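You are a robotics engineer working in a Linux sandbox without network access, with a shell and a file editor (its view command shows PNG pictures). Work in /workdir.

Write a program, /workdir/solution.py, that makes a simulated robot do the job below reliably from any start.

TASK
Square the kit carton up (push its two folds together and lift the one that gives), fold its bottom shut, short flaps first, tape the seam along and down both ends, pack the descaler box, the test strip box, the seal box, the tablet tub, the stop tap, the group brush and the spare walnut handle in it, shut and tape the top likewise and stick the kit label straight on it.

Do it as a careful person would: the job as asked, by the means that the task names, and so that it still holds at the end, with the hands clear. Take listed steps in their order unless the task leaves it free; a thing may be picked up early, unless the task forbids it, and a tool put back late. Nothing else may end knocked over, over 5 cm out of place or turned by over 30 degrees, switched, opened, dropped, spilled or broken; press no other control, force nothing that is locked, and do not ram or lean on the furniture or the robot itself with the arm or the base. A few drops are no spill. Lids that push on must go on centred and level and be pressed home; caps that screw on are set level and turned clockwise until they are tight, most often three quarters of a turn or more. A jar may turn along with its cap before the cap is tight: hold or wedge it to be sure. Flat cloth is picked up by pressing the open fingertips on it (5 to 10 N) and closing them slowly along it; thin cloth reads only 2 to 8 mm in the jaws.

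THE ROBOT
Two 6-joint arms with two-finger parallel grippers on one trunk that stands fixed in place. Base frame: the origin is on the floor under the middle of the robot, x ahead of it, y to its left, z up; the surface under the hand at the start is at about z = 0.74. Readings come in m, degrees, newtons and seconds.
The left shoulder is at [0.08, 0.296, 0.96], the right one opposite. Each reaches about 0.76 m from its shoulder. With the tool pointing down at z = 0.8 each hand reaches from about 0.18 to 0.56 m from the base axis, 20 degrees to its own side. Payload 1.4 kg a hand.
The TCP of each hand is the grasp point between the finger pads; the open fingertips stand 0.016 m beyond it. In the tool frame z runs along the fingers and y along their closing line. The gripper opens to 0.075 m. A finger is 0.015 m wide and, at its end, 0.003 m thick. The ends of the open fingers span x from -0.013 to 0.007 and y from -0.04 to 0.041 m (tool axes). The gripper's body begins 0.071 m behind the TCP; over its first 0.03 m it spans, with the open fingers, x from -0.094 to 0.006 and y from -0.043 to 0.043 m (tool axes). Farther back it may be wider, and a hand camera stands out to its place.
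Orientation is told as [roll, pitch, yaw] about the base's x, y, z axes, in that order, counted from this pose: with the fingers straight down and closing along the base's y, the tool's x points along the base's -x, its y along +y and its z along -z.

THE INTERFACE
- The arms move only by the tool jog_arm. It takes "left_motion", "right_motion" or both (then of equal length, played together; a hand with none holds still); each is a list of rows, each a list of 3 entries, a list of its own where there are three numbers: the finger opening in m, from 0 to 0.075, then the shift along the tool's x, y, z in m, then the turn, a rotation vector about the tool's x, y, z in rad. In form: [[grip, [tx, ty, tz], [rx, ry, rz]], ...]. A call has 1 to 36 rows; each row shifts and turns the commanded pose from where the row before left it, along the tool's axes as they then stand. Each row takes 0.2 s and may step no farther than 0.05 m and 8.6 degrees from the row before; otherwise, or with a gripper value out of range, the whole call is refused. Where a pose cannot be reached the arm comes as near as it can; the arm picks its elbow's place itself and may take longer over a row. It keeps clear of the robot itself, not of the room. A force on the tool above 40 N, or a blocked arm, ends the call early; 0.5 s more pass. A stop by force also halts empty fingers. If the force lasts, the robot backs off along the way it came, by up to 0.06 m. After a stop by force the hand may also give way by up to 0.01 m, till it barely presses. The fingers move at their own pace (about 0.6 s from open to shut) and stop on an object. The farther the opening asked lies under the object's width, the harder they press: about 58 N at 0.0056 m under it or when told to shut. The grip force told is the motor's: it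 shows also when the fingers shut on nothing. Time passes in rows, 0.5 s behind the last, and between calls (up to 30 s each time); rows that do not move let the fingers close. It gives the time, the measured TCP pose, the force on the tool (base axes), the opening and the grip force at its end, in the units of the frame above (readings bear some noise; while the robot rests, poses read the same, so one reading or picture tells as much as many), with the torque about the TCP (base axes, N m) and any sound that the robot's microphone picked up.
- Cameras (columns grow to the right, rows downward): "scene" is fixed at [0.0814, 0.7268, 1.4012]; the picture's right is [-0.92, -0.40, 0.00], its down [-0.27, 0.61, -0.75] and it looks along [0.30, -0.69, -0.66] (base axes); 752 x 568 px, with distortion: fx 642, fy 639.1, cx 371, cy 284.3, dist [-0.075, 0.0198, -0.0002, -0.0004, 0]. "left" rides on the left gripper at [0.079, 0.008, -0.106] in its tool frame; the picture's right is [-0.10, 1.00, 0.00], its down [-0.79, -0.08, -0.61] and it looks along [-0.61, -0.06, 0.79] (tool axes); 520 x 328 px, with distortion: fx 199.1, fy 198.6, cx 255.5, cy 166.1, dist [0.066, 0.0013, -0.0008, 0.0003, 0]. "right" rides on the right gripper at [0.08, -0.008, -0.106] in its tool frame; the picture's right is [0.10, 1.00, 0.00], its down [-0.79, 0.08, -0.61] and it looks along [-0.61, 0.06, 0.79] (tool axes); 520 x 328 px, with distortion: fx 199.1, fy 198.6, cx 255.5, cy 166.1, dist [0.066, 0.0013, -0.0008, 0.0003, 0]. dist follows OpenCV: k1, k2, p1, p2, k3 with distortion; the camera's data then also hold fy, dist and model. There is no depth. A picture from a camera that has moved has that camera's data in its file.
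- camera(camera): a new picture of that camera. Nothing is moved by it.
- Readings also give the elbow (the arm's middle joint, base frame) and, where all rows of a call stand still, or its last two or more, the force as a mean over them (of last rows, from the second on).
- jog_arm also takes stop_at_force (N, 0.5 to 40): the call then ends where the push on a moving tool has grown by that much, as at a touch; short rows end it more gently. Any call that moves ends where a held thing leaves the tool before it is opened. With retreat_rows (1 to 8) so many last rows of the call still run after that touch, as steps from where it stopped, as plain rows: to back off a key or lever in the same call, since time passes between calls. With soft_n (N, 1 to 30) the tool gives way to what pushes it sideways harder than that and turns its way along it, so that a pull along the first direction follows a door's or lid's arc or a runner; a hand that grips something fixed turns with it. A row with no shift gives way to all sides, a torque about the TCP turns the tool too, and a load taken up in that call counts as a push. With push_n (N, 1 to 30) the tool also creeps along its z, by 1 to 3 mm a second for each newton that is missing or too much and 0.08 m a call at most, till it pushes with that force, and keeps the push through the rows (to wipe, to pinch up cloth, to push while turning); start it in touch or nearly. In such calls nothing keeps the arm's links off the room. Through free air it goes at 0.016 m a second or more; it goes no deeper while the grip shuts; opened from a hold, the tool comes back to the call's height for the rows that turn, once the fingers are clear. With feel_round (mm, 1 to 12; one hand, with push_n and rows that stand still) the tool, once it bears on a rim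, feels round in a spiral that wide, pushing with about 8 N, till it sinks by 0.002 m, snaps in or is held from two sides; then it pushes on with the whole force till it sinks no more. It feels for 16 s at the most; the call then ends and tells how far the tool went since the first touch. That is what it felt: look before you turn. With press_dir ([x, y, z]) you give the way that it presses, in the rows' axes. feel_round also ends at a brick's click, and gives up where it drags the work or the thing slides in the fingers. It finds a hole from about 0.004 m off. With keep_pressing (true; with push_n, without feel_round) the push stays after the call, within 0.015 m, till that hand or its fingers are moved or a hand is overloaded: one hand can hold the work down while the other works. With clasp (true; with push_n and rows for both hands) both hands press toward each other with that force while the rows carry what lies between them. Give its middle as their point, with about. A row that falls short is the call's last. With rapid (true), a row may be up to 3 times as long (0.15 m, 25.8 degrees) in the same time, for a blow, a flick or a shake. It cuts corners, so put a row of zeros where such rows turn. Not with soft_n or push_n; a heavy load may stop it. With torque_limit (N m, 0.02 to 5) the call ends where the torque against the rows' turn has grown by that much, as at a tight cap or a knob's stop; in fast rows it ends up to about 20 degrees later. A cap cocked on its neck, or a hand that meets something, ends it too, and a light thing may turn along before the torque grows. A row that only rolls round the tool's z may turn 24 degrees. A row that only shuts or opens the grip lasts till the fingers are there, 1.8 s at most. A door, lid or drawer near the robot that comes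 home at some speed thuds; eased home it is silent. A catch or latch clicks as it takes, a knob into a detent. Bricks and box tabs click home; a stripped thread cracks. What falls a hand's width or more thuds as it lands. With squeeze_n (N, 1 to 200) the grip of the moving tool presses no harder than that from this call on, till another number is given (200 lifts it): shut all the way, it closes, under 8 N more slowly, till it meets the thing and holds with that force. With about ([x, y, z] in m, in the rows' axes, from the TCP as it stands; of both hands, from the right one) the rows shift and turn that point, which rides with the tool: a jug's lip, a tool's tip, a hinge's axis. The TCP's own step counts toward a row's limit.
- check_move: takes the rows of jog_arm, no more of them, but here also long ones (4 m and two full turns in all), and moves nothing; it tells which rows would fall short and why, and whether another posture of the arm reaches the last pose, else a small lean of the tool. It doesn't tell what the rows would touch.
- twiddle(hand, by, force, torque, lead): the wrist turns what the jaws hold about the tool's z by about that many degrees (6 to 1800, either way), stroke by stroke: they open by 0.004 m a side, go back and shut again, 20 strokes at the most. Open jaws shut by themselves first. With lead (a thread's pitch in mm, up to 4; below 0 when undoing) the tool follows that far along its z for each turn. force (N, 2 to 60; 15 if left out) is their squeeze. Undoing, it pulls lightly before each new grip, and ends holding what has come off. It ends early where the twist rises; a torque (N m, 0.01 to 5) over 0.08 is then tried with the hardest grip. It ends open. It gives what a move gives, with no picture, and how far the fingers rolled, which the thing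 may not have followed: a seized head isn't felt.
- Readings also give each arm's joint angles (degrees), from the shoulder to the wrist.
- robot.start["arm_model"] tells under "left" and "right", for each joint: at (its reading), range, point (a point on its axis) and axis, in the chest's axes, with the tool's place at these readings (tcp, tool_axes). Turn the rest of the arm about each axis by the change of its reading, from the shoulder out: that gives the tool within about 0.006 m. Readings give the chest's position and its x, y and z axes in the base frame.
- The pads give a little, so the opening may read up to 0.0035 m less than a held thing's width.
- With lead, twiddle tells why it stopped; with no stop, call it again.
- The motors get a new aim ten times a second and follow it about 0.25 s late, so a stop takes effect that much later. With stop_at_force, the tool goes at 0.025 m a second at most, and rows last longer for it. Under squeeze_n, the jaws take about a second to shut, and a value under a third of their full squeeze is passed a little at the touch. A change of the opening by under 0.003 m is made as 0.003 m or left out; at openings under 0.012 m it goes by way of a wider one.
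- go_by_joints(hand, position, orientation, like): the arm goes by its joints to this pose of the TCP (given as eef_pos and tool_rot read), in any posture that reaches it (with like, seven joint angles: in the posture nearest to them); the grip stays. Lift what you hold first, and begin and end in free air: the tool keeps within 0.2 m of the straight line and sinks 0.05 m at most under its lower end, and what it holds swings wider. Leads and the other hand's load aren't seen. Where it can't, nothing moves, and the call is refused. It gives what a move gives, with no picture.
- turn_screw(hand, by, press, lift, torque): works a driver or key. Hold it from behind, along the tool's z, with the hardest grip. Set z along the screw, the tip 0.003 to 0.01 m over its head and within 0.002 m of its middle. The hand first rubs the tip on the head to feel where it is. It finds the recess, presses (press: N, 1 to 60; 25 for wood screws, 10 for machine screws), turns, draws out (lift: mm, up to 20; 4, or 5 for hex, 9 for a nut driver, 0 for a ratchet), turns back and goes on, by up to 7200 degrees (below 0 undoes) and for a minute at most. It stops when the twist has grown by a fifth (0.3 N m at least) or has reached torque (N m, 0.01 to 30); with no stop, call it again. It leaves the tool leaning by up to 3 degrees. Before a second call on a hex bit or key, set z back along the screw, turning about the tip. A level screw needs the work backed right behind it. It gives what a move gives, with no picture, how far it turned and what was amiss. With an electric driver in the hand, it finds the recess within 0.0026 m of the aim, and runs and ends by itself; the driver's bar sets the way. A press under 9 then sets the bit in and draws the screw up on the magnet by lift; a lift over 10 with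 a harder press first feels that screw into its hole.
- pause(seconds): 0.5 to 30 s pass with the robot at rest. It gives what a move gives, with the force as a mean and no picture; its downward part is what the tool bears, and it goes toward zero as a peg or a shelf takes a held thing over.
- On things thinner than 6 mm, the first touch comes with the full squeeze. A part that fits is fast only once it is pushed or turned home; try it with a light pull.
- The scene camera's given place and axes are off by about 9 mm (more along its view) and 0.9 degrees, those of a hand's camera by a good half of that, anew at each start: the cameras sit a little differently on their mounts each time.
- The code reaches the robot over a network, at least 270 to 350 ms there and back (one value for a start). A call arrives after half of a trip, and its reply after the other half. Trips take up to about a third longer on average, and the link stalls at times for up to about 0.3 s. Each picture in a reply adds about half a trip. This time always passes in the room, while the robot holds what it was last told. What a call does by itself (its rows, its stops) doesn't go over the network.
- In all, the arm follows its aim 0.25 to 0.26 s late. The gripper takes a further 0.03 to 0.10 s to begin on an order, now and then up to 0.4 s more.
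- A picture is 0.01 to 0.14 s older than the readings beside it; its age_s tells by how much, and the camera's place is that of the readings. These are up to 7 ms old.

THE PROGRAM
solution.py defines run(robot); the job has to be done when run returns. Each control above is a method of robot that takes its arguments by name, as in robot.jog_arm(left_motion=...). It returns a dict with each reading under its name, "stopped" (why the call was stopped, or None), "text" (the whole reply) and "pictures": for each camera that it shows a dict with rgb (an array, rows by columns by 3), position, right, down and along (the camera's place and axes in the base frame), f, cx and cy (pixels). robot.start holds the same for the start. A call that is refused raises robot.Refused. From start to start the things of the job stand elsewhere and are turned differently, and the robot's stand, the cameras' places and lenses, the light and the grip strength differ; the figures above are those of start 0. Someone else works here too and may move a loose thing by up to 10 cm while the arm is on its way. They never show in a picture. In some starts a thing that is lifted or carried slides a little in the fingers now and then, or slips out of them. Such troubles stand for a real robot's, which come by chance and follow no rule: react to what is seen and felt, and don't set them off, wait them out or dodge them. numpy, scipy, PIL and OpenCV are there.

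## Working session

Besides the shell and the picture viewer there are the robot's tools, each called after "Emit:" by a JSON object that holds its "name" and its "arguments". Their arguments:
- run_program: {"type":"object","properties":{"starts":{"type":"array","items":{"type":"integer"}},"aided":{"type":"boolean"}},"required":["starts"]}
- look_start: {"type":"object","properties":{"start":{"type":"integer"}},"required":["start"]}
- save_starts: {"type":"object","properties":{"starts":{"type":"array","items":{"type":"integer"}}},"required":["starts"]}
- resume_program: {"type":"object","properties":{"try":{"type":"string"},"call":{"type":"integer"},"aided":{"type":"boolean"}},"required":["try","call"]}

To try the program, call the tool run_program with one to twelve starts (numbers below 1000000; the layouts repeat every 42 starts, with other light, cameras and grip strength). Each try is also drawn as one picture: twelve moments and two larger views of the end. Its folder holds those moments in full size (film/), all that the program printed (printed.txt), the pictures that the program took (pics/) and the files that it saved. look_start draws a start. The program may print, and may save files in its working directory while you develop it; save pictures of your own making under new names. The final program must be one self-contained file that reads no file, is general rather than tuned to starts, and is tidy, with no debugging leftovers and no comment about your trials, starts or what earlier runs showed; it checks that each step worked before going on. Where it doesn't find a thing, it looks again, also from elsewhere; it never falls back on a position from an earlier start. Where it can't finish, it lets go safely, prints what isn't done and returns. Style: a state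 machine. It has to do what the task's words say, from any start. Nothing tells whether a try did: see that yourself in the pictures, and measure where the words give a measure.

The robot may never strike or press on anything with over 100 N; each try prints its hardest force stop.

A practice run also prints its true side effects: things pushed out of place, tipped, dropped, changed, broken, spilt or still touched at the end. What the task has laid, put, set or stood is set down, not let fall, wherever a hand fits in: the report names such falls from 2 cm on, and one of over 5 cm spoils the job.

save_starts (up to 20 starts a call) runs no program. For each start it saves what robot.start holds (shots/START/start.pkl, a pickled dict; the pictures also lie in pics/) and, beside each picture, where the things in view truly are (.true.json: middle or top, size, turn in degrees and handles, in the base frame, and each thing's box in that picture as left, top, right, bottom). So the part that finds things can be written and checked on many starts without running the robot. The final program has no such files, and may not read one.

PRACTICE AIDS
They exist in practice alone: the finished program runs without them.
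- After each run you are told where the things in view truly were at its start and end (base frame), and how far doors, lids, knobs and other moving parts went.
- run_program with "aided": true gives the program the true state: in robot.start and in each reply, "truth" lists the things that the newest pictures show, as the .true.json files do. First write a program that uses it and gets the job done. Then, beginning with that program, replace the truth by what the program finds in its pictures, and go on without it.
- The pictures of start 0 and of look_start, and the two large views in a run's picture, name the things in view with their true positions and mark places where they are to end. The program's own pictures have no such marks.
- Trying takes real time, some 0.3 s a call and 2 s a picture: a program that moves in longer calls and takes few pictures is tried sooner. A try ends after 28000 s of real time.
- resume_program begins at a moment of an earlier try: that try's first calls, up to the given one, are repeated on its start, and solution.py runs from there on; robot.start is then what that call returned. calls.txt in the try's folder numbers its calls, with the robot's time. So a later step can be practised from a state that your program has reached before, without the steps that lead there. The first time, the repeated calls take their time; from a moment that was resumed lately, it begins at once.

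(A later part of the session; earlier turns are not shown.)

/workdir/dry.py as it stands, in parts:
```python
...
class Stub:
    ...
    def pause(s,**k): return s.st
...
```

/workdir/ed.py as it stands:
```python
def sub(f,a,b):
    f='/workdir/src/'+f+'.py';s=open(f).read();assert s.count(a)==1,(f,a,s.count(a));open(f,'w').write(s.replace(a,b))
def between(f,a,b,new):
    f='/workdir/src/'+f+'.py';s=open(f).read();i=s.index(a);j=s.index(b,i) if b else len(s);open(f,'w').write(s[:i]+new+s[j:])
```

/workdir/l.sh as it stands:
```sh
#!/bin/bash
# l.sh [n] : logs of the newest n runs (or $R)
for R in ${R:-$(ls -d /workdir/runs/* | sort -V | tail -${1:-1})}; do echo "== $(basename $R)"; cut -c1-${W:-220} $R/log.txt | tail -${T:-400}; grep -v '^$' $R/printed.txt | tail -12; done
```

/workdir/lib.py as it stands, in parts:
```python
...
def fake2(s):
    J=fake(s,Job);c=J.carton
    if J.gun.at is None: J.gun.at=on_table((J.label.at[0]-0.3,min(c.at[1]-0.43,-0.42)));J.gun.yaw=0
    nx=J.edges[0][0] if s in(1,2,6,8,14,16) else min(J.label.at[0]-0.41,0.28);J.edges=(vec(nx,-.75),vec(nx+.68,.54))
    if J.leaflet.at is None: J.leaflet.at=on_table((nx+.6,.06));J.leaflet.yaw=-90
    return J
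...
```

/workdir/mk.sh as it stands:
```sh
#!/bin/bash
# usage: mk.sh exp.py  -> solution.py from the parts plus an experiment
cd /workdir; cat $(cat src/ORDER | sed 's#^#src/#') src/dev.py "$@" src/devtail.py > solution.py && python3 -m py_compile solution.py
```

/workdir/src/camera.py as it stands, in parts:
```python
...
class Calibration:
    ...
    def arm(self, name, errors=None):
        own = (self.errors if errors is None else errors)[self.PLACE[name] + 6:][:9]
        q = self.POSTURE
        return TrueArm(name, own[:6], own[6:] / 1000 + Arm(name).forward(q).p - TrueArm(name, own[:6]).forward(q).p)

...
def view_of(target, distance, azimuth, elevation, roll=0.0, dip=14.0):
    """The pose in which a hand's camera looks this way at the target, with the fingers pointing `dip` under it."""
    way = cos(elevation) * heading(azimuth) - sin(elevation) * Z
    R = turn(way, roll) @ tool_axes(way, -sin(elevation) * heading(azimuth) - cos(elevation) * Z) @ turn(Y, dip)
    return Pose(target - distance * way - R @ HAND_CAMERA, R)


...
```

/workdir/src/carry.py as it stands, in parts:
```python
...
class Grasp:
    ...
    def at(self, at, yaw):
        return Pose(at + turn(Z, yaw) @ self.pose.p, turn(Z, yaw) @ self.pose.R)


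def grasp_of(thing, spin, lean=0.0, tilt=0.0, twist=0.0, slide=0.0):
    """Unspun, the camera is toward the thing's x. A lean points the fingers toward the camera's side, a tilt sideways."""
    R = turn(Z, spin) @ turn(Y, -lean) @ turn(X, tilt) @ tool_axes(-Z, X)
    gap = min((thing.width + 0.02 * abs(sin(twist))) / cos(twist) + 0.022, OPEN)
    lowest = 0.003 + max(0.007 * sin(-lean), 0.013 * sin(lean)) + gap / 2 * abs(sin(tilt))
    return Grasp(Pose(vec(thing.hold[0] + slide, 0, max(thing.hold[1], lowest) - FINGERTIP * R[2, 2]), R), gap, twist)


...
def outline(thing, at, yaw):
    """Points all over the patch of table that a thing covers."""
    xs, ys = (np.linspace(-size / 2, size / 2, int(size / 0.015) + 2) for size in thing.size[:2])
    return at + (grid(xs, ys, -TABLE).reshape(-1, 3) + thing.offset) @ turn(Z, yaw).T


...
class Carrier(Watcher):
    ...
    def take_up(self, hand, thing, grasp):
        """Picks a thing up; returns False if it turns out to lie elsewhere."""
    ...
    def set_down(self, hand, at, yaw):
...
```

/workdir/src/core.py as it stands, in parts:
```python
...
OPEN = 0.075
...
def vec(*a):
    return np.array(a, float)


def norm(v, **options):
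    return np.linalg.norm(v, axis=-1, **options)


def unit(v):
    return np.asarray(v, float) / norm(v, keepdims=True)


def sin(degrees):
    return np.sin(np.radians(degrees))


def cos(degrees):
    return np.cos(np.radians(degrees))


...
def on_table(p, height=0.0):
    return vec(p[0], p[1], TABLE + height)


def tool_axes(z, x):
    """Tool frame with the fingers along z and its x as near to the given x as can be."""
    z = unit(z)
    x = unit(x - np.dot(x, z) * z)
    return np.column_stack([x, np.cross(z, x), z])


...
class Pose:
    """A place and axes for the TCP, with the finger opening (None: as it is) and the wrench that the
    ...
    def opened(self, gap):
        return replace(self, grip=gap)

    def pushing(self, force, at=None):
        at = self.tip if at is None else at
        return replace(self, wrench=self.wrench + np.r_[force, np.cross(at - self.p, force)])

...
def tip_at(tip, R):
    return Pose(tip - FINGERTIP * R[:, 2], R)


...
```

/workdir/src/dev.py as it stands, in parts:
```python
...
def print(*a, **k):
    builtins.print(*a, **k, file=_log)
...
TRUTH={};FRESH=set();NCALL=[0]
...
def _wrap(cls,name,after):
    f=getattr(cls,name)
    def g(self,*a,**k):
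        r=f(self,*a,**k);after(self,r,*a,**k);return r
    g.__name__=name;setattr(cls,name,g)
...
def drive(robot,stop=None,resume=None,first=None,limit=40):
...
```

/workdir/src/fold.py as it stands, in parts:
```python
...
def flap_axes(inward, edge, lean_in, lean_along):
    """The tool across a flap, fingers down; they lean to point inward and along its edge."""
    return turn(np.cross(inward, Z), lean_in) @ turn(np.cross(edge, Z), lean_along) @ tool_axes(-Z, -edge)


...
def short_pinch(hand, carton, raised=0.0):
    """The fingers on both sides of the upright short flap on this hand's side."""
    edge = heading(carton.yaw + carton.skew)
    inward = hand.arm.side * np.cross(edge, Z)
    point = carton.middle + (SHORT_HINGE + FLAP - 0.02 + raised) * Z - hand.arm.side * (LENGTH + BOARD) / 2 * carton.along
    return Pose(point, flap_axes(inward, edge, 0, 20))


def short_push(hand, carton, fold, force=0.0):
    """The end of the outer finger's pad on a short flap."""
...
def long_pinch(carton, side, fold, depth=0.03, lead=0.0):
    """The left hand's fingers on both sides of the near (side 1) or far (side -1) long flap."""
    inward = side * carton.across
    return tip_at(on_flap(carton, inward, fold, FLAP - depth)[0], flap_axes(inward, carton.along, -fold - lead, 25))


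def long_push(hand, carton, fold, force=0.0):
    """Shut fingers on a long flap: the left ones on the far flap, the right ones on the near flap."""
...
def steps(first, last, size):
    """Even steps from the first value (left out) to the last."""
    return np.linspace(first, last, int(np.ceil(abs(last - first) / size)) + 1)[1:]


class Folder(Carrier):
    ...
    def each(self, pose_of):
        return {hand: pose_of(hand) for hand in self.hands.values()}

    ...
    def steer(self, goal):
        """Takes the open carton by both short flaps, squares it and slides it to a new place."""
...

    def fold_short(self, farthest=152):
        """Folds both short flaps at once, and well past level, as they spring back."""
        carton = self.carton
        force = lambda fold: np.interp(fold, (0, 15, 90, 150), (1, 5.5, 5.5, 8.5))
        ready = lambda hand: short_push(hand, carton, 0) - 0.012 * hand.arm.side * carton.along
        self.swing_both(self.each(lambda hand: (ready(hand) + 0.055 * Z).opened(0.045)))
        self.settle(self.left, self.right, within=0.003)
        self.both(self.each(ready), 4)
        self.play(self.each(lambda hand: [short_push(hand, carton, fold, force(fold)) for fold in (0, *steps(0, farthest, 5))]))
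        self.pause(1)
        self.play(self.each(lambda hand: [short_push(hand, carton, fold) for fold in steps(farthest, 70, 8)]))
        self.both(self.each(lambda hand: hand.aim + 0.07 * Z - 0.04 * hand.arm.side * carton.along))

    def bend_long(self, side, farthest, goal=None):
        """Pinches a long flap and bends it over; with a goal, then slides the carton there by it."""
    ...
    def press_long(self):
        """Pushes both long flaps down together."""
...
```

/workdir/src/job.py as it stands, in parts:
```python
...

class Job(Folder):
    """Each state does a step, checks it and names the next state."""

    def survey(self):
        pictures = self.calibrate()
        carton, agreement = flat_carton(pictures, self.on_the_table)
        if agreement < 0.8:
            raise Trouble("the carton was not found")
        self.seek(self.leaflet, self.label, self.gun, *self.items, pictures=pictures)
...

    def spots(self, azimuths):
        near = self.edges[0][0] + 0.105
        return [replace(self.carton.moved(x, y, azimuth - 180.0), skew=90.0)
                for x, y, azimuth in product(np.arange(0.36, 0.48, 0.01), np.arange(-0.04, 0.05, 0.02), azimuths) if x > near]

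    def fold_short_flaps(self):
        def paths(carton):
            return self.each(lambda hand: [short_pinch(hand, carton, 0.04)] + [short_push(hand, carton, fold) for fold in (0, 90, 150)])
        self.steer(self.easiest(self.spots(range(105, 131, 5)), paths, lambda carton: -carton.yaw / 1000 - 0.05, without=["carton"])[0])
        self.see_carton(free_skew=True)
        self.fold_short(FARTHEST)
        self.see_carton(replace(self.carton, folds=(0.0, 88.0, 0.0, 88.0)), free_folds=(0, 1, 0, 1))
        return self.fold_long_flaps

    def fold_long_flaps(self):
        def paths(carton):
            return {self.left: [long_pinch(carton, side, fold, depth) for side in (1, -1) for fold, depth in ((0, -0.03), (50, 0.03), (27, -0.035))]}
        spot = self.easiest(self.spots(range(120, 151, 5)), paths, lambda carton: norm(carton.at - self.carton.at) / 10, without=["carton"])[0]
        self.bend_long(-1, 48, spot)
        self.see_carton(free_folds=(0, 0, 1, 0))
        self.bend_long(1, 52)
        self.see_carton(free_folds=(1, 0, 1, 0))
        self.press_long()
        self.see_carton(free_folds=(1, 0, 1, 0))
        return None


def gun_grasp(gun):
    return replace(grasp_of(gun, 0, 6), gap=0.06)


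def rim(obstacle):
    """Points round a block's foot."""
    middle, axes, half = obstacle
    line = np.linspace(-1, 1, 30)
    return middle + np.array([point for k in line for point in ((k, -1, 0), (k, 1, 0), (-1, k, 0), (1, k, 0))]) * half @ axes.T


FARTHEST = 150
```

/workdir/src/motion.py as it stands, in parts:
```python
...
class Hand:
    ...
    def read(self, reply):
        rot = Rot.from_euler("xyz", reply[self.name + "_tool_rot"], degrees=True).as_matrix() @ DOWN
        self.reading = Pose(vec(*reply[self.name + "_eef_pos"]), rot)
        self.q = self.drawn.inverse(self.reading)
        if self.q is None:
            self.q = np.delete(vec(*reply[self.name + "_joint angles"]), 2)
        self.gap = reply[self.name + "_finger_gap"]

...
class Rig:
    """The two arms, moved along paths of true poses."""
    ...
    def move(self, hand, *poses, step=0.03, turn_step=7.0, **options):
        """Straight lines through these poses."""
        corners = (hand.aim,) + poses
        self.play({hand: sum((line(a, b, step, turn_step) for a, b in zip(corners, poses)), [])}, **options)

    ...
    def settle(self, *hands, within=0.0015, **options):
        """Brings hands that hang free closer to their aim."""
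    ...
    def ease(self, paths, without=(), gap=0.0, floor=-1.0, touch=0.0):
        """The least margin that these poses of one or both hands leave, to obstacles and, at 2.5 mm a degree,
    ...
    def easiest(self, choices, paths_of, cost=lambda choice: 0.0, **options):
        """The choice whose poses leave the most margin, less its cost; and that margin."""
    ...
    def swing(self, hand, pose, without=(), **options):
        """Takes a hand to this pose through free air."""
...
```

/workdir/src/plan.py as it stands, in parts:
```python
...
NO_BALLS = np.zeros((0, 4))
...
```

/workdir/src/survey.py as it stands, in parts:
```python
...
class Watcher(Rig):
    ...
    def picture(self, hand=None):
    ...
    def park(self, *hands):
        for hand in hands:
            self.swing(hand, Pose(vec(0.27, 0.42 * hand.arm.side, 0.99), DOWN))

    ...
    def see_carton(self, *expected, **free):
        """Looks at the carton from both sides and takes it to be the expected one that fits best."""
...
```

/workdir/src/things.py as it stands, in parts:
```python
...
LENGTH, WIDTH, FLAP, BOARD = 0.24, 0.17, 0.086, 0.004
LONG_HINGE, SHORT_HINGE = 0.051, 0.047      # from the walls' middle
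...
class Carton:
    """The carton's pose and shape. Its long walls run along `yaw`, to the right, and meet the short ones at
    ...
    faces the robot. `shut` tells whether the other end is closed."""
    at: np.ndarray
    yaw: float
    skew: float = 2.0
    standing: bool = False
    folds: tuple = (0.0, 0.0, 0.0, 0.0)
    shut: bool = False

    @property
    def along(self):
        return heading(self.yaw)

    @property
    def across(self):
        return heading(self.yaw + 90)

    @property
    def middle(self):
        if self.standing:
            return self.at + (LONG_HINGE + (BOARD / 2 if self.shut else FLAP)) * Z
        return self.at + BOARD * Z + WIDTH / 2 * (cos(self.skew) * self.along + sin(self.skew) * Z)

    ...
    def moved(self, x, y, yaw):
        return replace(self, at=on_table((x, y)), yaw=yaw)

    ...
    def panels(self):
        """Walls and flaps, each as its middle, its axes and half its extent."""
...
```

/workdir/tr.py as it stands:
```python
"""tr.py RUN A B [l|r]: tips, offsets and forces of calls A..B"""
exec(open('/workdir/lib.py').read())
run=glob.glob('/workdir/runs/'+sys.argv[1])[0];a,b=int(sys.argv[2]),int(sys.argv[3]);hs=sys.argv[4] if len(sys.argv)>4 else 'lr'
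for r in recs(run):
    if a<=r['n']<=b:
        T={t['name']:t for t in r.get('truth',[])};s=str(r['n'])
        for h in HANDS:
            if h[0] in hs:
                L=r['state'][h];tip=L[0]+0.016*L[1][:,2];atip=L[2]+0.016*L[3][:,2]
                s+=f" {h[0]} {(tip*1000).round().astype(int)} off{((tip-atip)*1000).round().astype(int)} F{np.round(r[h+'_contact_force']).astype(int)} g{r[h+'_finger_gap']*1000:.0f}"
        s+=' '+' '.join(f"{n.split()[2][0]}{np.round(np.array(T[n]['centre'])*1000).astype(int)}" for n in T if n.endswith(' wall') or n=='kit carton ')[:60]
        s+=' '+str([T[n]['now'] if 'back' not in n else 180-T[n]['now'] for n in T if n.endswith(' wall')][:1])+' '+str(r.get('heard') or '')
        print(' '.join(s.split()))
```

Emit:
{"name": "resume_program", "arguments": {"try": "070_start14", "call": 257, "aided": true}}

```text
start 14: the program ran to its end; ended at 744 s after 135 calls; force stops 0; side effects: none; picture: runs/072_start14/film.png
truly, at the start (base frame, m): kit carton middle [0.415, -0.025, 0.742], turned -90.0 degrees; descaler box middle [0.626, 0.173, 0.757], turned 66.0 degrees; kit carton inside top [0.37, -0.025, 0.828], turned -90.0 degrees; test strip box middle [0.344, 0.323, 0.751], turned -66.0 degrees; seal box middle [0.538, 0.19, 0.753], turned -97.0 degrees; tablet tub middle [0.43, 0.33, 0.759], turned 130.0 degrees; stop tap middle [0.59, 0.268, 0.758], turned 49.0 degrees; group brush middle [0.644, 0.07, 0.755], turned -170.0 degrees; spare walnut handle middle [0.637, -0.099, 0.754], turned 162.0 degrees; kit label middle [0.645, -0.25, 0.815], turned -90.0 degrees; kit carton back bottom flap middle [0.321, -0.195, 0.752], turned to 0.0 degrees (shut 90.0, open 0.0); kit carton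 front bottom flap middle [0.321, -0.025, 0.742], turned to 0.0 degrees (shut 90.0, open 0.0); kit carton left bottom flap middle [0.325, 0.01, 0.749], turned to 0.0 degrees (shut 90.0, open 0.0); kit carton right bottom flap middle [0.325, -0.23, 0.745], turned to -0.0 degrees (shut 90.0, open 0.0); kit carton back wall middle [0.415, -0.195, 0.752], turned to 178.0 degrees (shut 90.0, open 0.0); kit carton left wall middle [0.415, 0.01, 0.749], turned to 2.0 degrees (shut 90.0, open 0.0)
truly, at the end (base frame, m): kit carton middle [0.299, -0.035, 0.876], turned -46.0 degrees; descaler box middle [0.519, 0.381, 0.757], turned -89.0 degrees; test strip box middle [0.364, 0.499, 0.751], turned -180.0 degrees; tablet tub middle [0.275, 0.483, 0.76], turned -50.0 degrees; stop tap middle [0.59, 0.268, 0.758], turned 49.0 degrees; group brush middle [0.331, 0.419, 0.755], turned 177.0 degrees; spare walnut handle middle [0.259, 0.319, 0.754], turned -90.0 degrees; kit label middle [0.645, -0.25, 0.815], turned -90.0 degrees; kit carton left bottom flap middle [0.308, 0.08, 0.925], turned to 88.1 degrees (shut 90.0, open 0.0); kit carton left wall middle [0.279, 0.112, 0.876], turned to 88.8 degrees (shut 90.0, open 0.0); kit carton front bottom flap middle [0.322, -0.013, 0.956], turned to 47.5 degrees (shut 90.0, open 0.0); kit carton back bottom flap middle [0.404, 0.06, 0.956], turned to 47.8 degrees (shut 90.0, open 0.0); kit carton right bottom flap middle [0.417, -0.033, 0.925], turned to 88.1 degrees (shut 90.0, open 0.0); kit carton back wall middle [0.427, 0.082, 0.876], turned to 91.2 degrees (shut 90.0, open 0.0); kit carton left top flap middle [0.279, 0.111, 0.787], turned to 1.3 degrees (shut 90.0, open 0.0); kit carton right wall middle [0.447, -0.065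, 0.876], turned to 88.8 degrees (shut 90.0, open 0.0)
truly, parts that move: kit carton back bottom flap turns from 90 (shut) to 0 (open) degrees: 0 at the start, -1.5 to 87.7 on the way, 47.8 at the end; kit carton front bottom flap turns from 90 (shut) to 0 (open) degrees: 0 at the start, -0.9 to 87.3 on the way, 47.5 at the end; kit carton left bottom flap turns from 90 (shut) to 0 (open) degrees: 0 at the start, -0.7 to 151.8 on the way, 88.1 at the end; kit carton right bottom flap turns from 90 (shut) to 0 (open) degrees: -0 at the start, -0.4 to 149.1 on the way, 88.1 at the end; kit carton back wall turns from 90 (shut) to 0 (open) degrees: 178 at the start, 45 to 178 on the way, 91.2 at the end; kit carton left wall turns from 90 (shut) to 0 (open) degrees: 2 at the start, 2 to 135 on the way, 88.8 at the end; kit carton right wall turns from 90 (shut) to 0 (open) degrees: 2 at the start, 2 to 135 on the way, 88.8 at the end; kit carton right top flap turns from 90 (shut) to 0 (open) degrees: -0 at the start, -0 to -0 on the way, -0 at the end
```

```bash
cd /workdir; W=200 ./l.sh 2; cat exp/st6.py exp/e41.py
```

```text
== 071_start2
== 219 375s place_flat
225 SEE q0.94 n3 [  0.435  -0.004 -94.5     1.      0.      0.      0.      0.   ] err [-1  1 -2] max 3 C[0.436, -0.005, 0.742] y-95 t0 th=2 
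== 225 381s loosen
232 pin 0.016 h3.1 off [ 0 -1  2]
239 pin -0.009 h5.8 off [ 0 -3  0]
245 418s break_open  C[0.443, -0.003, 0.742] y-97 t0 th=14 
251 SEE q0.93 n3 [  0.443  -0.002 -96.39   12.28    0.      0.      0.      0.   ] err [ 0  1 -3] max 6 C[0.443, -0.003, 0.742] y-97 t0 th=14 
== 251 425s square
263 459s push_square  C[0.441, 0.0, 0.742] y-97 t0 th=85 
269 SEE q0.94 n3 [  0.44   -0.001 -97.5    86.78    0.      0.      0.      0.   ] err [0 2 1] max 6 C[0.441, 0.0, 0.742] y-97 t0 th=84 
== 269 465s stand_up
277 493s roll  C[0.25, 0.011, 0.876] y-87 t90 th=80 
283 SEE q0.93 n3 [  0.336   0.    -85.5    77.78    0.      0.      0.      0.   ] err [0 0 1] max 4 C[0.25, 0.011, 0.876] y-87 t90 th=80 
== 283 508s fold_short_flaps
293 530s steer  C[0.294, -0.003, 0.876] y-61 t90 th=90 
299 SEE q0.92 n3 [  0.371   0.04  -60.39   87.      0.      0.      0.      0.   ] err [0 2 1] max 4 C[0.294, -0.003, 0.876] y-61 t90 th=90 
!! reach 300 right 4 5 -50.0 [ 0.426 -0.063  1.06 ] None
306 559s fold_short  C[0.274, -0.01, 0.876] y-62 t90 th=88 lb=82 rb=78 
312 SEE q0.90 n3 [  0.352   0.028 -60.03   87.      0.    124.      0.     52.   ] err [ 0 -1  1] max 4 C[0.274, -0.01, 0.876] y-62 t90 th=88 lb=82 rb=78 
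== 312 566s fold_long_flaps
323 587s bend_long  C[0.286, -0.055, 0.876] y-51 t90 th=90 bb=8 lb=82 rb=77 
329 SEE q0.91 n3 [  0.355   0.001 -49.64   90.      0.    124.     11.4    52.   ] err [2 1 1] max 5 C[0.286, -0.055, 0.876] y-51 t90 th=90 bb=8 lb=82 rb=77 
!! ['left hand out of reach, approached as far as the arm can: row 1 (row 1: the arm would meet the other arm; short by 0.02 m and 4.0 degrees)']
339 610s bend_long  C[0.325, -0.029, 0.876] y-51 t90 th=89 bb=8 fb=2 lb=82 rb=78 
345 SEE q0.91 n3 [  0.394   0.025 -49.25   90.      3.16  124.      8.4    52.   ] err [ 1 -2  1] max 4 C[0.325, -0.029, 0.876] y-51 t90 th=89 bb=8 fb=2 lb=82 rb=78 
!! reach 345 left 8 9 -50.0 [0.486 0.114 1.059] None
352 635s press_long  C[0.333, -0.024, 0.876] y-34 t90 th=89 bb=8 fb=4 lb=81 rb=77 
358 SEE q0.89 n3 [  0.381   0.045 -35.     90.     93.44  124.      3.56   52.   ] err [-2 -2  1] max 4 C[0.333, -0.024, 0.876] y-34 t90 th=89 bb=8 fb=4 lb=81 rb=77 
== 072_start14
== 257 470s place_flat
263 SEE q0.91 n3 [  0.447  -0.019 -97.5     1.      0.      0.      0.      0.   ] err [ 1 -1 -2] max 4 th=2 
== 263 476s loosen
268 pin 0.016 h2.9 off [0 0 2]
275 pin -0.009 h6.0 off [ 0 -1  1]
281 513s break_open  th=15 
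287 SEE q0.93 n3 [  0.454  -0.016 -99.39   13.72    0.      0.      0.      0.   ] err [ 1  0 -2] max 4 C[0.453, -0.017, 0.742] y-99 t0 th=15 
== 287 519s square
299 555s push_square  C[0.451, -0.012, 0.742] y-99 t0 th=128 
305 SEE q0.93 n3 [  0.451  -0.011 -99.75   83.      0.      0.      0.      0.   ] err [ 0 -2  0] max 6 C[0.451, -0.012, 0.742] y-99 t0 th=85 
== 305 562s stand_up
312 590s roll  C[0.28, 0.011, 0.876] y-89 t90 th=82 
318 SEE q0.92 n3 [  0.365   0.    -89.61   83.      0.      0.      0.      0.   ] err [-1 -1  1] max 3 C[0.28, 0.011, 0.876] y-89 t90 th=82 
== 318 605s fold_short_flaps
328 627s steer  C[0.307, -0.003, 0.876] y-59 t90 th=89 
334 SEE q0.92 n3 [  0.381   0.04  -60.39   90.      0.      0.      0.      0.   ] err [-1  0  1] max 4 C[0.307, -0.003, 0.876] y-59 t90 th=89 
!! reach 335 right 4 5 -50.0 [ 0.436 -0.063  1.06 ] None
!! reach 336 right 0 4 -6.1 [ 0.436 -0.063  1.046] [28. 46. 22. 94. 76.  4.]
341 658s fold_short  C[0.286, -0.013, 0.876] y-60 t90 th=88 lb=86 rb=85 
347 SEE q0.92 n3 [  0.361   0.026 -61.89   90.      0.     73.      0.     91.   ] err [ 0 -1  1] max 3 C[0.286, -0.013, 0.876] y-60 t90 th=88 lb=86 rb=85 
== 347 665s fold_long_flaps
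359 687s bend_long  C[0.293, -0.034, 0.876] y-50 t90 th=90 bb=24 lb=86 rb=85 
365 SEE q0.93 n3 [  0.358   0.023 -49.25   90.      0.     73.     26.4    91.   ] err [-3  1  1] max 4 C[0.293, -0.034, 0.876] y-50 t90 th=90 bb=24 lb=86 rb=85 
372 709s bend_long  C[0.299, -0.032, 0.876] y-49 t90 th=90 bb=18 fb=22 lb=86 rb=85 
378 SEE q0.92 n3 [  0.363   0.025 -48.86   90.     25.6    73.     18.96   91.   ] err [-2  0  1] max 3 C[0.299, -0.032, 0.876] y-49 t90 th=90 bb=18 fb=22 lb=86 rb=85 
386 735s press_long  C[0.299, -0.035, 0.876] y-46 t90 th=89 bb=48 fb=48 lb=88 rb=88 
392 SEE q0.91 n3 [  0.36    0.024 -46.22   90.     47.     73.     50.     91.   ] err [-3  0  1] max 5 C[0.299, -0.035, 0.876] y-46 t90 th=89 bb=48 fb=48 lb=88 rb=88 
ROLLER=vec(0.235,-0.033,0);GUN_COM=vec(0.115,0.01,0)
def gun_tool(t,flip,x=0.025):
    t=np.radians(t);return vec(x,0,-0.006),tool_axes(vec(np.sin(t),0,-np.cos(t)),flip*X)
def flat_gun(hp,yaw,grasp,dz=0,load=0):
    G=turn(Z,yaw);return loaded('right',(hp+G@grasp[0]+dz*Z,G@grasp[1]),(hp+G@GUN_COM+dz*Z,load*Z))
def regrasp(rig,yaw2=65,t2=20):
    g,G,hp=find_gun(rig);yaw=g['yaw'];A=gun_tool(20,-1);B=gun_tool(t2,1)
    rig.grip['right']=0.06
    rig.swing(right=flat_gun(hp,yaw,A,0.08));rig.move('right',flat_gun(hp,yaw,A),step=0.015)
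    rig.set_grip('right',0,squeeze_n=200);show(rig,'grip',['right'])
    rig.move('right',flat_gun(hp,yaw,A,0.0,4),flat_gun(hp,yaw,A,0.025,4),step=0.01)
    rig.move('right',*[flat_gun(hp,y,A,0.025,4) for y in np.linspace(yaw,yaw2,10)])
    rig.move('right',flat_gun(hp,yaw2,A,0.0,4),flat_gun(hp,yaw2,A),step=0.01);show(rig,'set',['right'])
    rig.set_grip('right',0.06);rig.move('right',flat_gun(hp,yaw2,A,0.09))
    rig.swing(right=flat_gun(hp,yaw2,B,0.09));rig.picture('right');g=truth(rig)['blue tape gun'];print(g)
    hp=vec(*g['handles'][0]);yaw2=g['yaw']
    rig.move('right',flat_gun(hp,yaw2,B),step=0.015)
    rig.set_grip('right',0);show(rig,'grip',['right'])
    rig.move('right',flat_gun(hp,yaw2,B,0.0,4),flat_gun(hp,yaw2,B,0.05,4),step=0.01)
    return B
def gun_pose(grasp,p,alpha,v,F=0*Z):
    """roller centre at p, handle raised by alpha over the way of travel v; F is what the roller exerts"""
    a=np.radians(alpha);xg=-(np.cos(a)*v+np.sin(a)*Z);zg=np.cross(Z,v)
    G=np.column_stack([xg,np.cross(zg,xg),zg])
    return loaded('right',(p+G@(grasp[0]-ROLLER),G@grasp[1]),(p+G@(GUN_COM-ROLLER),4*Z),(p,F))
def gun_rep(rig,grasp,tag,o,v):
    p,R=rig.pose('right');G=R@grasp[1].T;r=p+G@(ROLLER-grasp[0])-o;w=np.cross(Z,v)
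    g=truth(rig).get('blue tape gun')
    print(f"{tag}: roller v{r@v:.3f} w{r@w:.3f} z{r[2]:.3f} alpha {np.degrees(np.arctan2(-G[2,0],-G[:,0]@v)):.0f} zg.z {G[2,2]:.2f} F{rig.force('right').round(0)} g{rig.gap('right')*1000:.0f}",rig.last['stopped'] or '',*[f"{k}={v}" for k,v in rig.last.items() if 'sound' in k or 'heard' in k])
def hold_pose(top,u,at,V,dz=0,kap=28):
    R=flap_axes(np.cross(Z,u),u,0,kap);tip=top+at*u+dz*Z
    return loaded('left',(tip-0.016*R[:,2],R),(tip,-V*Z))
def hold_flaps(rig,top,u,at=-0.075):
    rig.grip['left']=0.06
    rig.swing(left=hold_pose(top,u,at,0,0.08))
    rig.move('left',hold_pose(top,u,at,0,0.04),hold_pose(top,u,at,6,0.02),hold_pose(top,u,at,14),step=0.01);show(rig,'hold',['left']);parts(rig)
def true_roller(rig,grasp):
    g=truth(rig).get('blue tape gun')
    if not g or not g.get('handles'): return None
    p,R=rig.pose('right');G=R@grasp[1].T;hp=vec(*g['handles'][0]);a=unit(G@vec(0.0937,0.0177,0));b=unit(vec(*g['centre'])-hp)
    k=np.cross(a,b);G=Rot.from_rotvec(k).as_matrix()@G
    return hp+G@ROLLER
class Stroke:
    def __init__(s,rig,grasp,o,v):
        s.rig,s.grasp,s.o,s.v=rig,grasp,o,v;s.A=np.array([v,np.cross(Z,v),Z]);s.off=np.zeros(3);s.heard=[]
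    def at(s):
        p,R=s.rig.pose('right');return s.A@(p+R@s.grasp[1].T@(ROLLER-s.grasp[0])-s.o)
    def go(s,a,z,al,H=0,V=0,free=None,gain=0.6):
        want=vec(a,0,z)
        s.rig.move('right',gun_pose(s.grasp,s.o+(want+s.off)@s.A,al,s.v,H*s.v-V*Z),step=0.012,turn_step=5)
        e=want-s.at()
        if free is not None: e[free]=0;s.off[free]*=0.5
        s.off=np.clip(s.off+gain*e,-0.04,0.04)
        p,R=s.rig.pose('right');G=R@s.grasp[1].T
        print(f"  want {a*1000:.0f},{z*1000:.0f} a{al:.0f} H{H:.0f} V{V:.0f} at {(s.at()*1000).round().astype(int)} a{np.degrees(np.arctan2(-G[2,0],-G[:,0]@s.v)):.0f} off {(s.off*1000).round().astype(int)}",s.rig.last['stopped'] or '',s.rig.last.get('heard') or '',*(truth(s.rig).get('kit carton',{}).get('centre',[])))
        return s.at()
GUN_BALLS=np.array([[x,0,0,0.018] for x in (-0.05,-0.02,0.01,0.04)]+[[0.075,0.005,0,0.034],[0.19,-0.018,0,0.034],[0.228,-0.024,0,0.034]]+[[0.135+0.03*np.cos(a),0.027+0.03*np.sin(a),0,0.034] for a in np.arange(0,6.2,1.05)])
def side_pose(top,u,V,dz=0,H=0,at=-0.02,lean=30):
    w=np.cross(Z,u);R=tool_axes(-Z-np.tan(np.radians(lean))*w+0.25*u,-w);tip=top+at*u+0.06*w+dz*Z
    return loaded('left',(tip-0.016*R[:,2],R),(tip,-V*Z+H*u))
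def gun_balls(grasp): return np.c_[(GUN_BALLS[:,:3]-grasp[0])@grasp[1],GUN_BALLS[:,3]]
def run(robot):
    rig=Rig(robot);rig.picture('scene');c,u,w=box(rig);top=c+0.053*Z;v=-u;B=gun_tool(5,1);rig.grip['right']=0
    rig.held['right']=gun_balls(B);rig.blocks['carton']=block(c,bearing(u),(0.25,0.18),top[2]+0.05)
    r=0.0115;e=-0.122-r
    p,R=rig.pose('left');rig.move('left',(p-0.02*R[:,2]+0.03*v,R),(p-0.02*R[:,2]+0.06*v+0.02*Z,R));parts(rig)
    rig.swing(right=gun_pose(B,top+(e-0.04)*v-0.03*Z,100,v));rig.picture('right');rig.last=robot.pause(seconds=1)
    S=Stroke(rig,B,top.copy(),v);d=true_roller(rig,B)-(S.o+S.at()@S.A);print('true-read',S.A@d);d=d*(np.linalg.norm(d)<0.05)
    hold_flaps(rig,top,u,0.005);rig.blocks['carton']=block(c,bearing(u),(0.25,0.18),top[2])
    S.o=top-d
    for k in range(2): S.go(e-0.025,-0.055,106)
    S.go(e-0.005,-0.055,106);S.go(e,-0.055,106,3,0,0)
    hp=lambda H:loaded('left',hold_pose(top,u,0.005,0),(top,-16*Z+H*u))
    rig.move('left',hp(4));e=S.go(e,-0.055,106,7,0,0)[0]
    for z in (-0.045,-0.035,-0.025,-0.015,-0.006): S.go(e,z,106,7,0,0)
    for a,z,H,V in ((0.001,0.001,6.5,0),(0.004,0.007,5.5,2),(0.010,0.011,4,4),(0.018,r,2,6),(0.03,r,2,8),(0.04,r,2,10)): S.go(e+a,z,106-a*300,H,V,2 if a>0.015 else 0)
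    rig.move('left',hp(0))
    rig.picture('scene');parts(rig)
    p,R=rig.pose('left');rig.move('left',(p+0.01*Z,R),(p+0.04*Z+0.02*v,R),step=0.02);parts(rig)
    rig.grip['left']=0.03;rig.move('left',side_pose(top,u,0,0.03),side_pose(top,u,0,0.0),side_pose(top,u,14),step=0.015);show(rig,'side');rig.picture('scene');parts(rig)
    for a in np.arange(e+0.055,0.105,0.018): at=S.go(a,r,np.interp(a,[e+0.04,0.1],[92,42]),2,7,2)
    rig.picture('scene');parts(rig);z0=at[2]
    for k in range(14):
        a+=0.005;at=S.go(a,z0,42,2,6,2)
        if at[2]<z0-0.008: break
    e=at[0];z=at[2];S.off[0]=0
    rig.move('left',side_pose(top,u,16,H=-3))
    while z>z0-0.065:
        z-=0.01;S.go(e,z,40,-7,2,0)
    rig.picture('scene')
    for al in (48,56,63,70):
        S.go(e+max(0,0.0314*np.cos(np.radians(112.5-al))-r),z,al,-6,0,0)
        if 'snap' in str(rig.last.get('heard')): break
    rig.move('left',side_pose(top,u,16))
    S.go(e+0.04,z,al);rig.picture('scene');parts(rig)
    p,R=rig.pose('left');rig.move('left',(p+0.01*Z,R),(p+0.04*Z+0.02*v,R),step=0.02);parts(rig)
    rig.swing(right=gun_pose(B,vec(0.5,-0.36,0.9),90,heading(110)))
    rig.move('left',(p+0.07*Z+0.1*v,R))
    rig.swing(left=lookat('left',top+0.12*v,0.25,-45,45));rig.picture('left');rig.picture('scene');parts(rig)
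    rig.swing(left=(vec(0.35,0.25,1.0),DOWN));rig.picture('scene')
```

```bash
cd /workdir
cat > src/tape.py <<'E'
# ---------------------------------------------------------------- taping

ROLLER, ROLLER_RADIUS = vec(0.235, -0.033, 0.029), 0.0115
SEAM_END = LENGTH / 2 + BOARD / 2
TAIL = 0.055


def gun_grasp(gun):
    return replace(grasp_of(gun, 0, 6), gap=0.06)


def seam_axes(carton):
    """The way that the tape is drawn, the side that the right hand is on, and up."""
    return np.array([-carton.along, -carton.across, Z])


def gun_pose(carton, grasp, place, pitch, force=np.zeros(3)):
    """The right hand with the gun's roller at a place in the seam's axes, the handle raised by `pitch`."""
    way, side, _ = axes = seam_axes(carton)
    nose = -cos(pitch) * way - sin(pitch) * Z
    G, roller = np.column_stack([nose, np.cross(side, nose), side]), carton.top + place @ axes
    return Pose(roller + G @ (grasp.pose.p - ROLLER), G @ grasp.pose.R).pushing(force @ axes, roller)


def seam_hold(carton, height=0.0, down=0.0, along=0.0):
    """The left hand's open fingers, one on each long flap."""
    pose = tip_at(carton.top + 0.005 * carton.along + height * Z, flap_axes(carton.across, carton.along, 0, 28))
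    return pose.pushing(along * carton.along - down * Z)


def side_hold(carton, height=0.0, down=0.0, along=0.0):
    """The left hand's fingers on the far long flap, beside the gun's way."""
    u, w = carton.along, carton.across
    pose = tip_at(carton.top - 0.02 * u + 0.06 * w + height * Z, tool_axes(-Z - 0.58 * w + 0.25 * u, -w))
    return pose.pushing(along * u - down * Z)


class Stroke:
    """Leads the gun's roller over the carton. The wrist is soft, so each step makes up for what the last fell short."""

    def __init__(self, rig):
        self.rig, self.carton, self.grasp = rig, rig.carton, rig.right.holds[1]
        self.lead = np.zeros(3)

    def place(self):
        pose = self.rig.right.pose
        roller = pose.p + pose.R @ self.grasp.pose.R.T @ (ROLLER - self.grasp.pose.p)
        return seam_axes(self.carton) @ (roller - self.carton.top)

    def to(self, along, up, pitch, push=0.0, down=0.0, pressing=None):
        """One step, with a force along the seam and one downward. On the axis `pressing` the carton sets the place."""
        wanted = vec(along, 0, up)
        pose = gun_pose(self.carton, self.grasp, wanted + self.lead, pitch, vec(push, 0, -down))
        self.rig.move(self.rig.right, pose, step=0.012, turn_step=5, carrying=True)
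        miss = wanted - self.place()
        if pressing is not None:
            miss[pressing] = -0.8 * self.lead[pressing]
        self.lead = np.clip(self.lead + 0.6 * miss, -0.04, 0.04)
        return self.place()


class Taper(Folder):
    """The robot with the tape gun."""

    def tape_poses(self, carton):
        """The hardest poses of a stroke."""
        wall, grasp = SEAM_END + ROLLER_RADIUS, gun_grasp(self.gun)
        places = ((-wall - 0.03, -TAIL, 106), (-wall, 0.012, 104), (wall - 0.02, 0.012, 42), (wall, -TAIL, 40), (wall + 0.02, -TAIL, 62))
        return {self.left: [seam_hold(carton, 0.08), seam_hold(carton)] + [side_hold(carton)] * 3,
                self.right: [gun_pose(carton, grasp, vec(along, 0, up), pitch) for along, up, pitch in places]}

    def draw_tape(self):
        """Holds the long flaps down and draws one strip up the right end, along the seam and down the left end."""
        carton, left, right, r = self.carton, self.left, self.right, ROLLER_RADIUS
        stroke, wall = Stroke(self), -SEAM_END - r
        self.swing(left, seam_hold(carton, 0.085).opened(0.06))
        self.swing(right, gun_pose(carton, stroke.grasp, vec(wall - 0.06, 0, -0.02), 102), carrying=True)
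        self.settle(left, within=0.003)
        self.move(left, seam_hold(carton, 0.045), seam_hold(carton, 0.02, 6), seam_hold(carton, 0, 14), step=0.008)
        for short in (0.025, 0.025, 0.005):
            stroke.to(wall - short, -TAIL, 106)
        stroke.to(wall, -TAIL, 106, 3, pressing=0)
        self.move(left, seam_hold(carton, 0, 16, 4))
        wall = stroke.to(wall, -TAIL, 106, 7, pressing=0)[0]
        for up in steps(-TAIL, -0.006, 0.01):
            stroke.to(wall, up, 106, 7, pressing=0)
        for ahead, up, push, down in ((0.001, 0.001, 6.5, 0), (0.004, 0.007, 5.5, 2), (0.01, 0.011, 4, 4),
                                      (0.018, r, 2, 6), (0.03, r, 2, 8), (0.04, r, 2, 10)):
            stroke.to(wall + ahead, up, 106 - 300 * ahead, push, down, 2 if ahead > 0.015 else 0)
        self.move(left, seam_hold(carton, 0, 16))
        self.move(left, left.pose + 0.01 * Z, left.pose + 0.04 * Z - 0.02 * carton.along, step=0.02)
        self.move(left, side_hold(carton, 0.03).opened(0.03), side_hold(carton), side_hold(carton, 0, 14), step=0.015)
        for along in steps(wall + 0.04, SEAM_END - 0.02, 0.018):
            top = stroke.to(along, r, np.interp(along, (wall + 0.04, 0.1), (92, 42)), 2, 7, 2)[2]
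        for along in steps(along, SEAM_END - 0.006, 0.005):
            stroke.to(along, top, 42, 2, 6, 2)
        self.move(left, side_hold(carton, 0, 16, -3))
        top = stroke.to(along, top, 42, 2, 1.5, 2)[2]
        for along in steps(along, SEAM_END + 0.03, 0.004):
            if stroke.to(along, top, 42, 2, 1.5, 2)[2] < top - 0.005:
                break
        wall = stroke.place()[0] + 0.002
        for push in (0, 0, -3, -7):
            wall = stroke.to(wall, top - r - 0.005, 40, push, 1, 0)[0]
        for up in steps(top - r - 0.005, top - r - TAIL, 0.008):
            stroke.to(wall, up, 40, -7, 2, 0)
        self.heard = ""
        for pitch in (48, 56, 63, 70):
            stroke.to(wall + max(0.0, 0.0314 * cos(112.5 - pitch) - r), up, pitch, -6, pressing=0)
            if "snap" in self.heard:
                break
        self.move(left, side_hold(carton, 0, 16))
        stroke.to(wall + 0.04, up, pitch)
        self.move(left, left.pose + 0.01 * Z, left.pose + 0.06 * Z + 0.05 * carton.across, step=0.02)
        self.move(right, gun_pose(carton, stroke.grasp, vec(wall + 0.03, 0, 0.06), 60), carrying=True)
        self.carton = replace(carton, folds=(90.0,) * 4)


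E
sed -i 's/^fold.py/fold.py\ntape.py/' src/ORDER
python3 - <<'E'
from ed import *
sub('things','''    @property
    def values(self):''','''    @property
    def top(self):
        return self.middle + (LONG_HINGE + BOARD / 2) * Z

    @property
    def values(self):''')
between('job','def gun_grasp(gun)','def rim(','')
sub('job','class Job(Folder)','class Job(Taper)')
E
cat > tmp/a.py <<'E'
exec(open('/workdir/lib.py').read())
J=fake2(14);J.right.held=NO_BALLS
wo=['carton',J.gun,J.label,*J.items]
for shut in (False,True):
  print('shut',shut,' tape / near pinch 50 / far pinch / press')
  for az in (135,140,145,150,155,160):
    for y in (-0.04,0,0.04):
      s=f'{az} {y:5.2f} '
      for x in (0.38,0.40,0.42,0.44,0.46,0.48):
        c=Carton(on_table((x,y)),az-180.,90.,True,shut=shut)
        e=[J.ease(J.tape_poses(c),wo),J.ease({J.left:[long_pinch(c,1,f,d) for f,d in((0,-.03),(52,.03),(27,-.035))]},wo),J.ease({J.left:[long_pinch(c,-1,f,d) for f,d in((0,-.03),(50,.03),(27,-.035))]},wo),
           J.ease(J.each(lambda h:[long_push(h,c,f) for f in(15,50,92)]),wo)]
        s+='|'+''.join(f'{max(min(int(v*400),9),-9):3d}' for v in e)
      print(s)
E
python3 tmp/a.py
```

```text
shut False  tape / near pinch 50 / far pinch / press
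135 -0.04 | -9 -1  4  9| -6 -9 -9  9|  0 -9 -9  9| -9 -9 -9 -9| -9 -9 -9 -9| -9 -9 -9 -9
135  0.00 | -9  9  9  9| -6  9  5  9| -1  6 -9  9| -3 -9 -9  7| -9 -9 -9 -9| -9 -9 -9 -9
135  0.04 | -9  9  9  9| -9  9  9  9| -7  9  4  9| -9  6 -9  6| -9 -5 -9 -9| -9 -9 -9 -9
140 -0.04 | -9 -9  8  9| -9 -9 -9  9| -3 -9 -9  9|  3 -9 -9  9| -9 -9 -9 -9| -9 -9 -9 -9
140  0.00 | -9  9  9  9| -9  7  8  9| -3  1  0  9|  1 -9 -9  9|  0 -9 -9  6| -9 -9 -9 -9
140  0.04 | -9  9  9  9| -9  9  9  9| -3  9  8  9| -1  9 -3  9| -4  4 -9  9| -9 -9 -9 -9
145 -0.04 | -9 -9  3  9| -9 -9 -4  9| -3 -9 -9  9|  2 -9 -9  9| -9 -9 -9  9| -9 -9 -9 -9
145  0.00 | -9  6  9  9| -9  2  9  9| -5 -9  6  9|  1 -9 -9  9|  7 -9 -9  9|  0 -9 -9  5
145  0.04 | -9  9  9  9| -9  9  9  9| -5  9  9  9|  0  6  5  9|  4 -9 -9  9|  2 -9 -9  9
150 -0.04 | -9 -9 -7  9| -9 -9 -9  9| -4 -9 -9  9|  3 -9 -9  9| -9 -9 -9  9| -9 -9 -9  9
150  0.00 | -9  2  8  9| -9 -9  7  9| -5 -9  5  9|  0 -9 -3  9|  6 -9 -9  9| -9 -9 -9  7
150  0.04 | -9  9  9  9| -9  9  9  9| -6  7  9  9|  0  1  8  9|  6 -9 -7  9| -9 -9 -9 -9
155 -0.04 | -9 -9 -9  9| -9 -9 -9  9| -4 -9 -9  9|  3 -9 -9  9| -9 -9 -9  8| -9 -9 -9 -9
155  0.00 | -9 -9  3  9| -9 -9  1  9| -5 -9 -3  9|  2 -9 -9  9| -9 -9 -9  8| -9 -9 -9 -9
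155  0.04 | -9  9  9  9| -9  6  9  9| -6  2  9  9|  0 -9  8  9| -9 -9  4 -9| -9 -9 -9 -9
160 -0.04 | -9 -9 -9  9| -6 -9 -9  9|  1 -9 -9  9| -9 -9 -9  5| -9 -9 -9 -9| -9 -9 -9 -9
160  0.00 | -9 -9 -3  9| -9 -9 -7  9| -4 -9 -9  9| -9 -9 -9  7| -9 -9 -9 -9| -9 -9 -9 -9
160  0.04 | -9  5  6  9| -9  2  5  9| -4 -9  4  9| -9 -9  1 -9| -9 -9 -9 -9| -9 -9 -9 -9
shut True  tape / near pinch 50 / far pinch / press
135 -0.04 | -9  9  9  9| -6  9  9  9| -1  9  9  9|  4  9  9  9|  0  9 -9  9| -9 -3 -9 -9
135  0.00 | -9  9  9  9| -8  9  9  9| -3  9  9  9|  1  9  9  9|  0  9  9  9| -9  9 -9  5
135  0.04 | -9  9  9  9| -9  9  9  9| -6  9  9  9| -8  9  9  9| -9  9  9  9| -9  9  9  9
140 -0.04 | -9  9  9  9| -9  9  9  9| -3  9  9  9|  3  9  9  9|  9  5  7  9|  2 -9 -9  9
140  0.00 | -9  9  9  9| -9  9  9  9| -3  9  9  9|  1  9  9  9|  6  9  9  9|  5  9  7  9
140  0.04 | -9  9  9  9| -9  9  9  9| -6  9  9  9| -1  9  9  9|  2  9  9  9|  1  9  9  9
145 -0.04 | -9  9  9  9| -9  9  9  9| -3  9  9  9|  2  9  9  9|  8 -9  9  9|  9 -9 -9  9
145  0.00 | -9  9  9  9| -9  9  9  9| -5  9  9  9|  1  9  9  9|  6  9  9  9|  9  9  9  9
145  0.04 | -9  9  9  9| -9  9  9  9| -5  9  9  9|  0  9  9  9|  4  9  9  9|  8  9  9  9
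150 -0.04 | -9  9  9  9| -9  9  9  9| -4  9  9  9|  3 -9  9  9|  9 -9  8  9|  9 -9 -9  9
150  0.00 | -9  9  9  9| -9  9  9  9| -5  9  9  9|  0  9  9  9|  6  9  9  9|  9  5  9  9
150  0.04 | -9  9  9  9| -9  9  9  9| -6  9  9  9|  0  9  9  9|  5  9  9  9|  9  9  9  9
155 -0.04 | -9  9  9  9| -9  9  9  9| -4 -1  9  9|  3 -9  9  9|  9 -9 -9  9| -9 -9 -9  9
155  0.00 | -9  9  9  9| -9  9  9  9| -5  9  9  9|  2  9  9  9|  9  9  9  9| -9 -9  9  9
155  0.04 | -9  9  9  9| -9  9  9  9| -6  9  9  9|  0  9  9  9|  5  9  9  9| -9  9  9  2
160 -0.04 | -9  9  5  9| -6  1  5  9|  0 -9  3  9|  6 -9 -9  9| -9 -9 -9  9| -9 -9 -9 -9
160  0.00 | -9  9  9  9| -9  9  9  9| -4  9  9  9|  3  9  9  9| -9 -9  9  9| -9 -9  7 -9
160  0.04 | -9  9  9  9| -9  9  9  9| -4  9  9  9|  3  9  9  9| -9  9  9  2| -9  9  9 -9
```

```bash
cd /workdir && python3 - <<'E'
from ed import *
between('job','    def spots(self','def rim(','''    def spots(self, azimuths):
        near = self.edges[0][0] + 0.105
        return [replace(self.carton.moved(x, y, azimuth - 180.0), skew=90.0)
                for x, y, azimuth in product(np.arange(0.36, 0.48, 0.01), np.arange(-0.04, 0.05, 0.02), azimuths) if x > near]

    def fold_short_flaps(self):
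        def paths(carton):
            return self.each(lambda hand: [short_pinch(hand, carton, 0.04)] + [short_push(hand, carton, fold) for fold in (0, 90, 150)])
        self.steer(self.easiest(self.spots(range(105, 131, 5)), paths, lambda carton: -carton.yaw / 1000 - 0.05, without=["carton"])[0])
        self.see_carton(free_skew=True)
        self.fold_short()
        self.see_carton(replace(self.carton, folds=(0.0, 88.0, 0.0, 88.0)))
        return self.fold_long_flaps

    def fold_long_flaps(self):
        def pinches(carton):
            return {self.left: [long_pinch(carton, side, fold, depth) for side in (1, -1) for fold, depth in ((0, -0.03), (50, 0.03), (27, -0.035))]}

        def taping(carton):
            paths = self.tape_poses(carton)
            paths[self.left] += [long_pinch(carton, 1, 29), long_push(self.left, carton, 15)]
            paths[self.right] += [self.right.aim, long_push(self.right, carton, 15)]
            return paths
        spots = self.spots(range(120, 156, 5))
        self.bend_long(-1, 48, self.easiest(spots, pinches, lambda carton: norm(carton.at - self.carton.at) / 10, without=["carton"])[0])
        self.see_carton(free_folds=(0, 0, 1, 0))
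        self.bend_long(1, 52, self.easiest(spots, taping, lambda carton: carton.at[0] / 20, without=["carton"], touch=0.015)[0])
        self.see_carton(free_folds=(1, 0, 1, 0))
        self.press_long()
        self.see_carton(free_folds=(1, 0, 1, 0))
        return self.take_gun

    def take_gun(self):
        self.gun_rest = self.gun.at, self.gun.yaw
        return self.tape_seam if self.take_up(self.right, self.gun, gun_grasp(self.gun)) else self.take_gun

    def tape_seam(self):
        self.draw_tape()
        return self.lay_gun

    def lay_gun(self):
        self.park(self.left)
        self.set_down(self.right, *self.gun_rest)
        self.see_carton()
        return None


''')
sub('job','\n\n\nFARTHEST = 150','')
sub('fold','farthest=152','farthest=155')
open('src/dev.py','a').write('''
def true_roller(rig):
    g=TRUTH.get('blue tape gun')
    if 'blue tape gun' not in FRESH or not g.get('handles'): return None
    G=rig.right.pose.R@rig.right.holds[1].pose.R.T;hp=vec(*g['handles'][0]);a=unit(G@vec(0.0937,0.0177,0));b=unit(vec(*g['centre'])-hp)
    return hp+Rot.from_rotvec(np.cross(a,b)).as_matrix()@G@(ROLLER-0.029*Z)
I=lambda v:' '.join(f'{x*1000:.0f}' for x in v)
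def _stroke(s,r,along,up,pitch,push=0,down=0,pressing=None):
    t=true_roller(s.rig);t='' if t is None else 'true '+I(seam_axes(s.carton)@(t-s.carton.top))
    w=TRUTH.get('kit carton') if 'kit carton' in FRESH else None
    c=I(seam_axes(s.carton)@(vec(*w['centre'])-s.carton.panels()[0][0])) if w and norm(vec(*w['centre'])-s.carton.panels()[0][0])<.08 else I(seam_axes(s.carton)@(vec(*w['centre'])-s.carton.panels()[6][0])) if w else ''
    print(NCALL[0],f"[{I((along,up))}] a{pitch:.0f} H{push:.0f} V{down:.0f} at {I(r)} {t} g{s.rig.right.gap*1000:.0f} C {c}",s.rig.reply.get('heard') or '')
_wrap(Stroke,'to',_stroke)
def look_ends(job):
    c=job.carton
    for h in job.hands.values():
        if h.holds: continue
        P=[view_of(c.top-h.arm.side*0.1*c.along-0.02*Z,d,c.yaw+(0 if h.name=='left' else 180)+a,e,dip=26) for d in(.2,.16) for a in(0,-20,20,-40,40) for e in(40,50,30,60)]
        p,_=job.easiest(range(len(P)),lambda k:{h:[P[k]]},lambda k:k/2000,gap=OPEN);job.swing(h,P[p].opened(OPEN));job.pause(.5)
        cv2.imwrite(f'end_{NCALL[0]}_{h.name}.png',job.picture(h).rgb[::-1,::-1,::-1]);job.park(h)
''')
E
cat > exp/g2.py <<'E'
_mv=Rig.settle
def _st(self,*h,**k):
    _mv(self,*h,**k)
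    if self.right.holds: self.picture()
Rig.settle=_st
def run(robot):
    job=drive(robot,resume=None if 'DRY' in globals() else {14:('072',347)},limit=16)
    look_ends(job)
E
./mk.sh exp/g2.py && time python3 dry.py 14
```

```text
14 279 calls 1188 rows 33 pics
  File "<string>", line 2008, in run
  File "<string>", line 2003, in run
  File "<string>", line 1995, in look_ends
AttributeError: 'types.SimpleNamespace' object has no attribute 'rgb'
real	0m13.420s
user	0m13.208s
sys	0m0.258s
```

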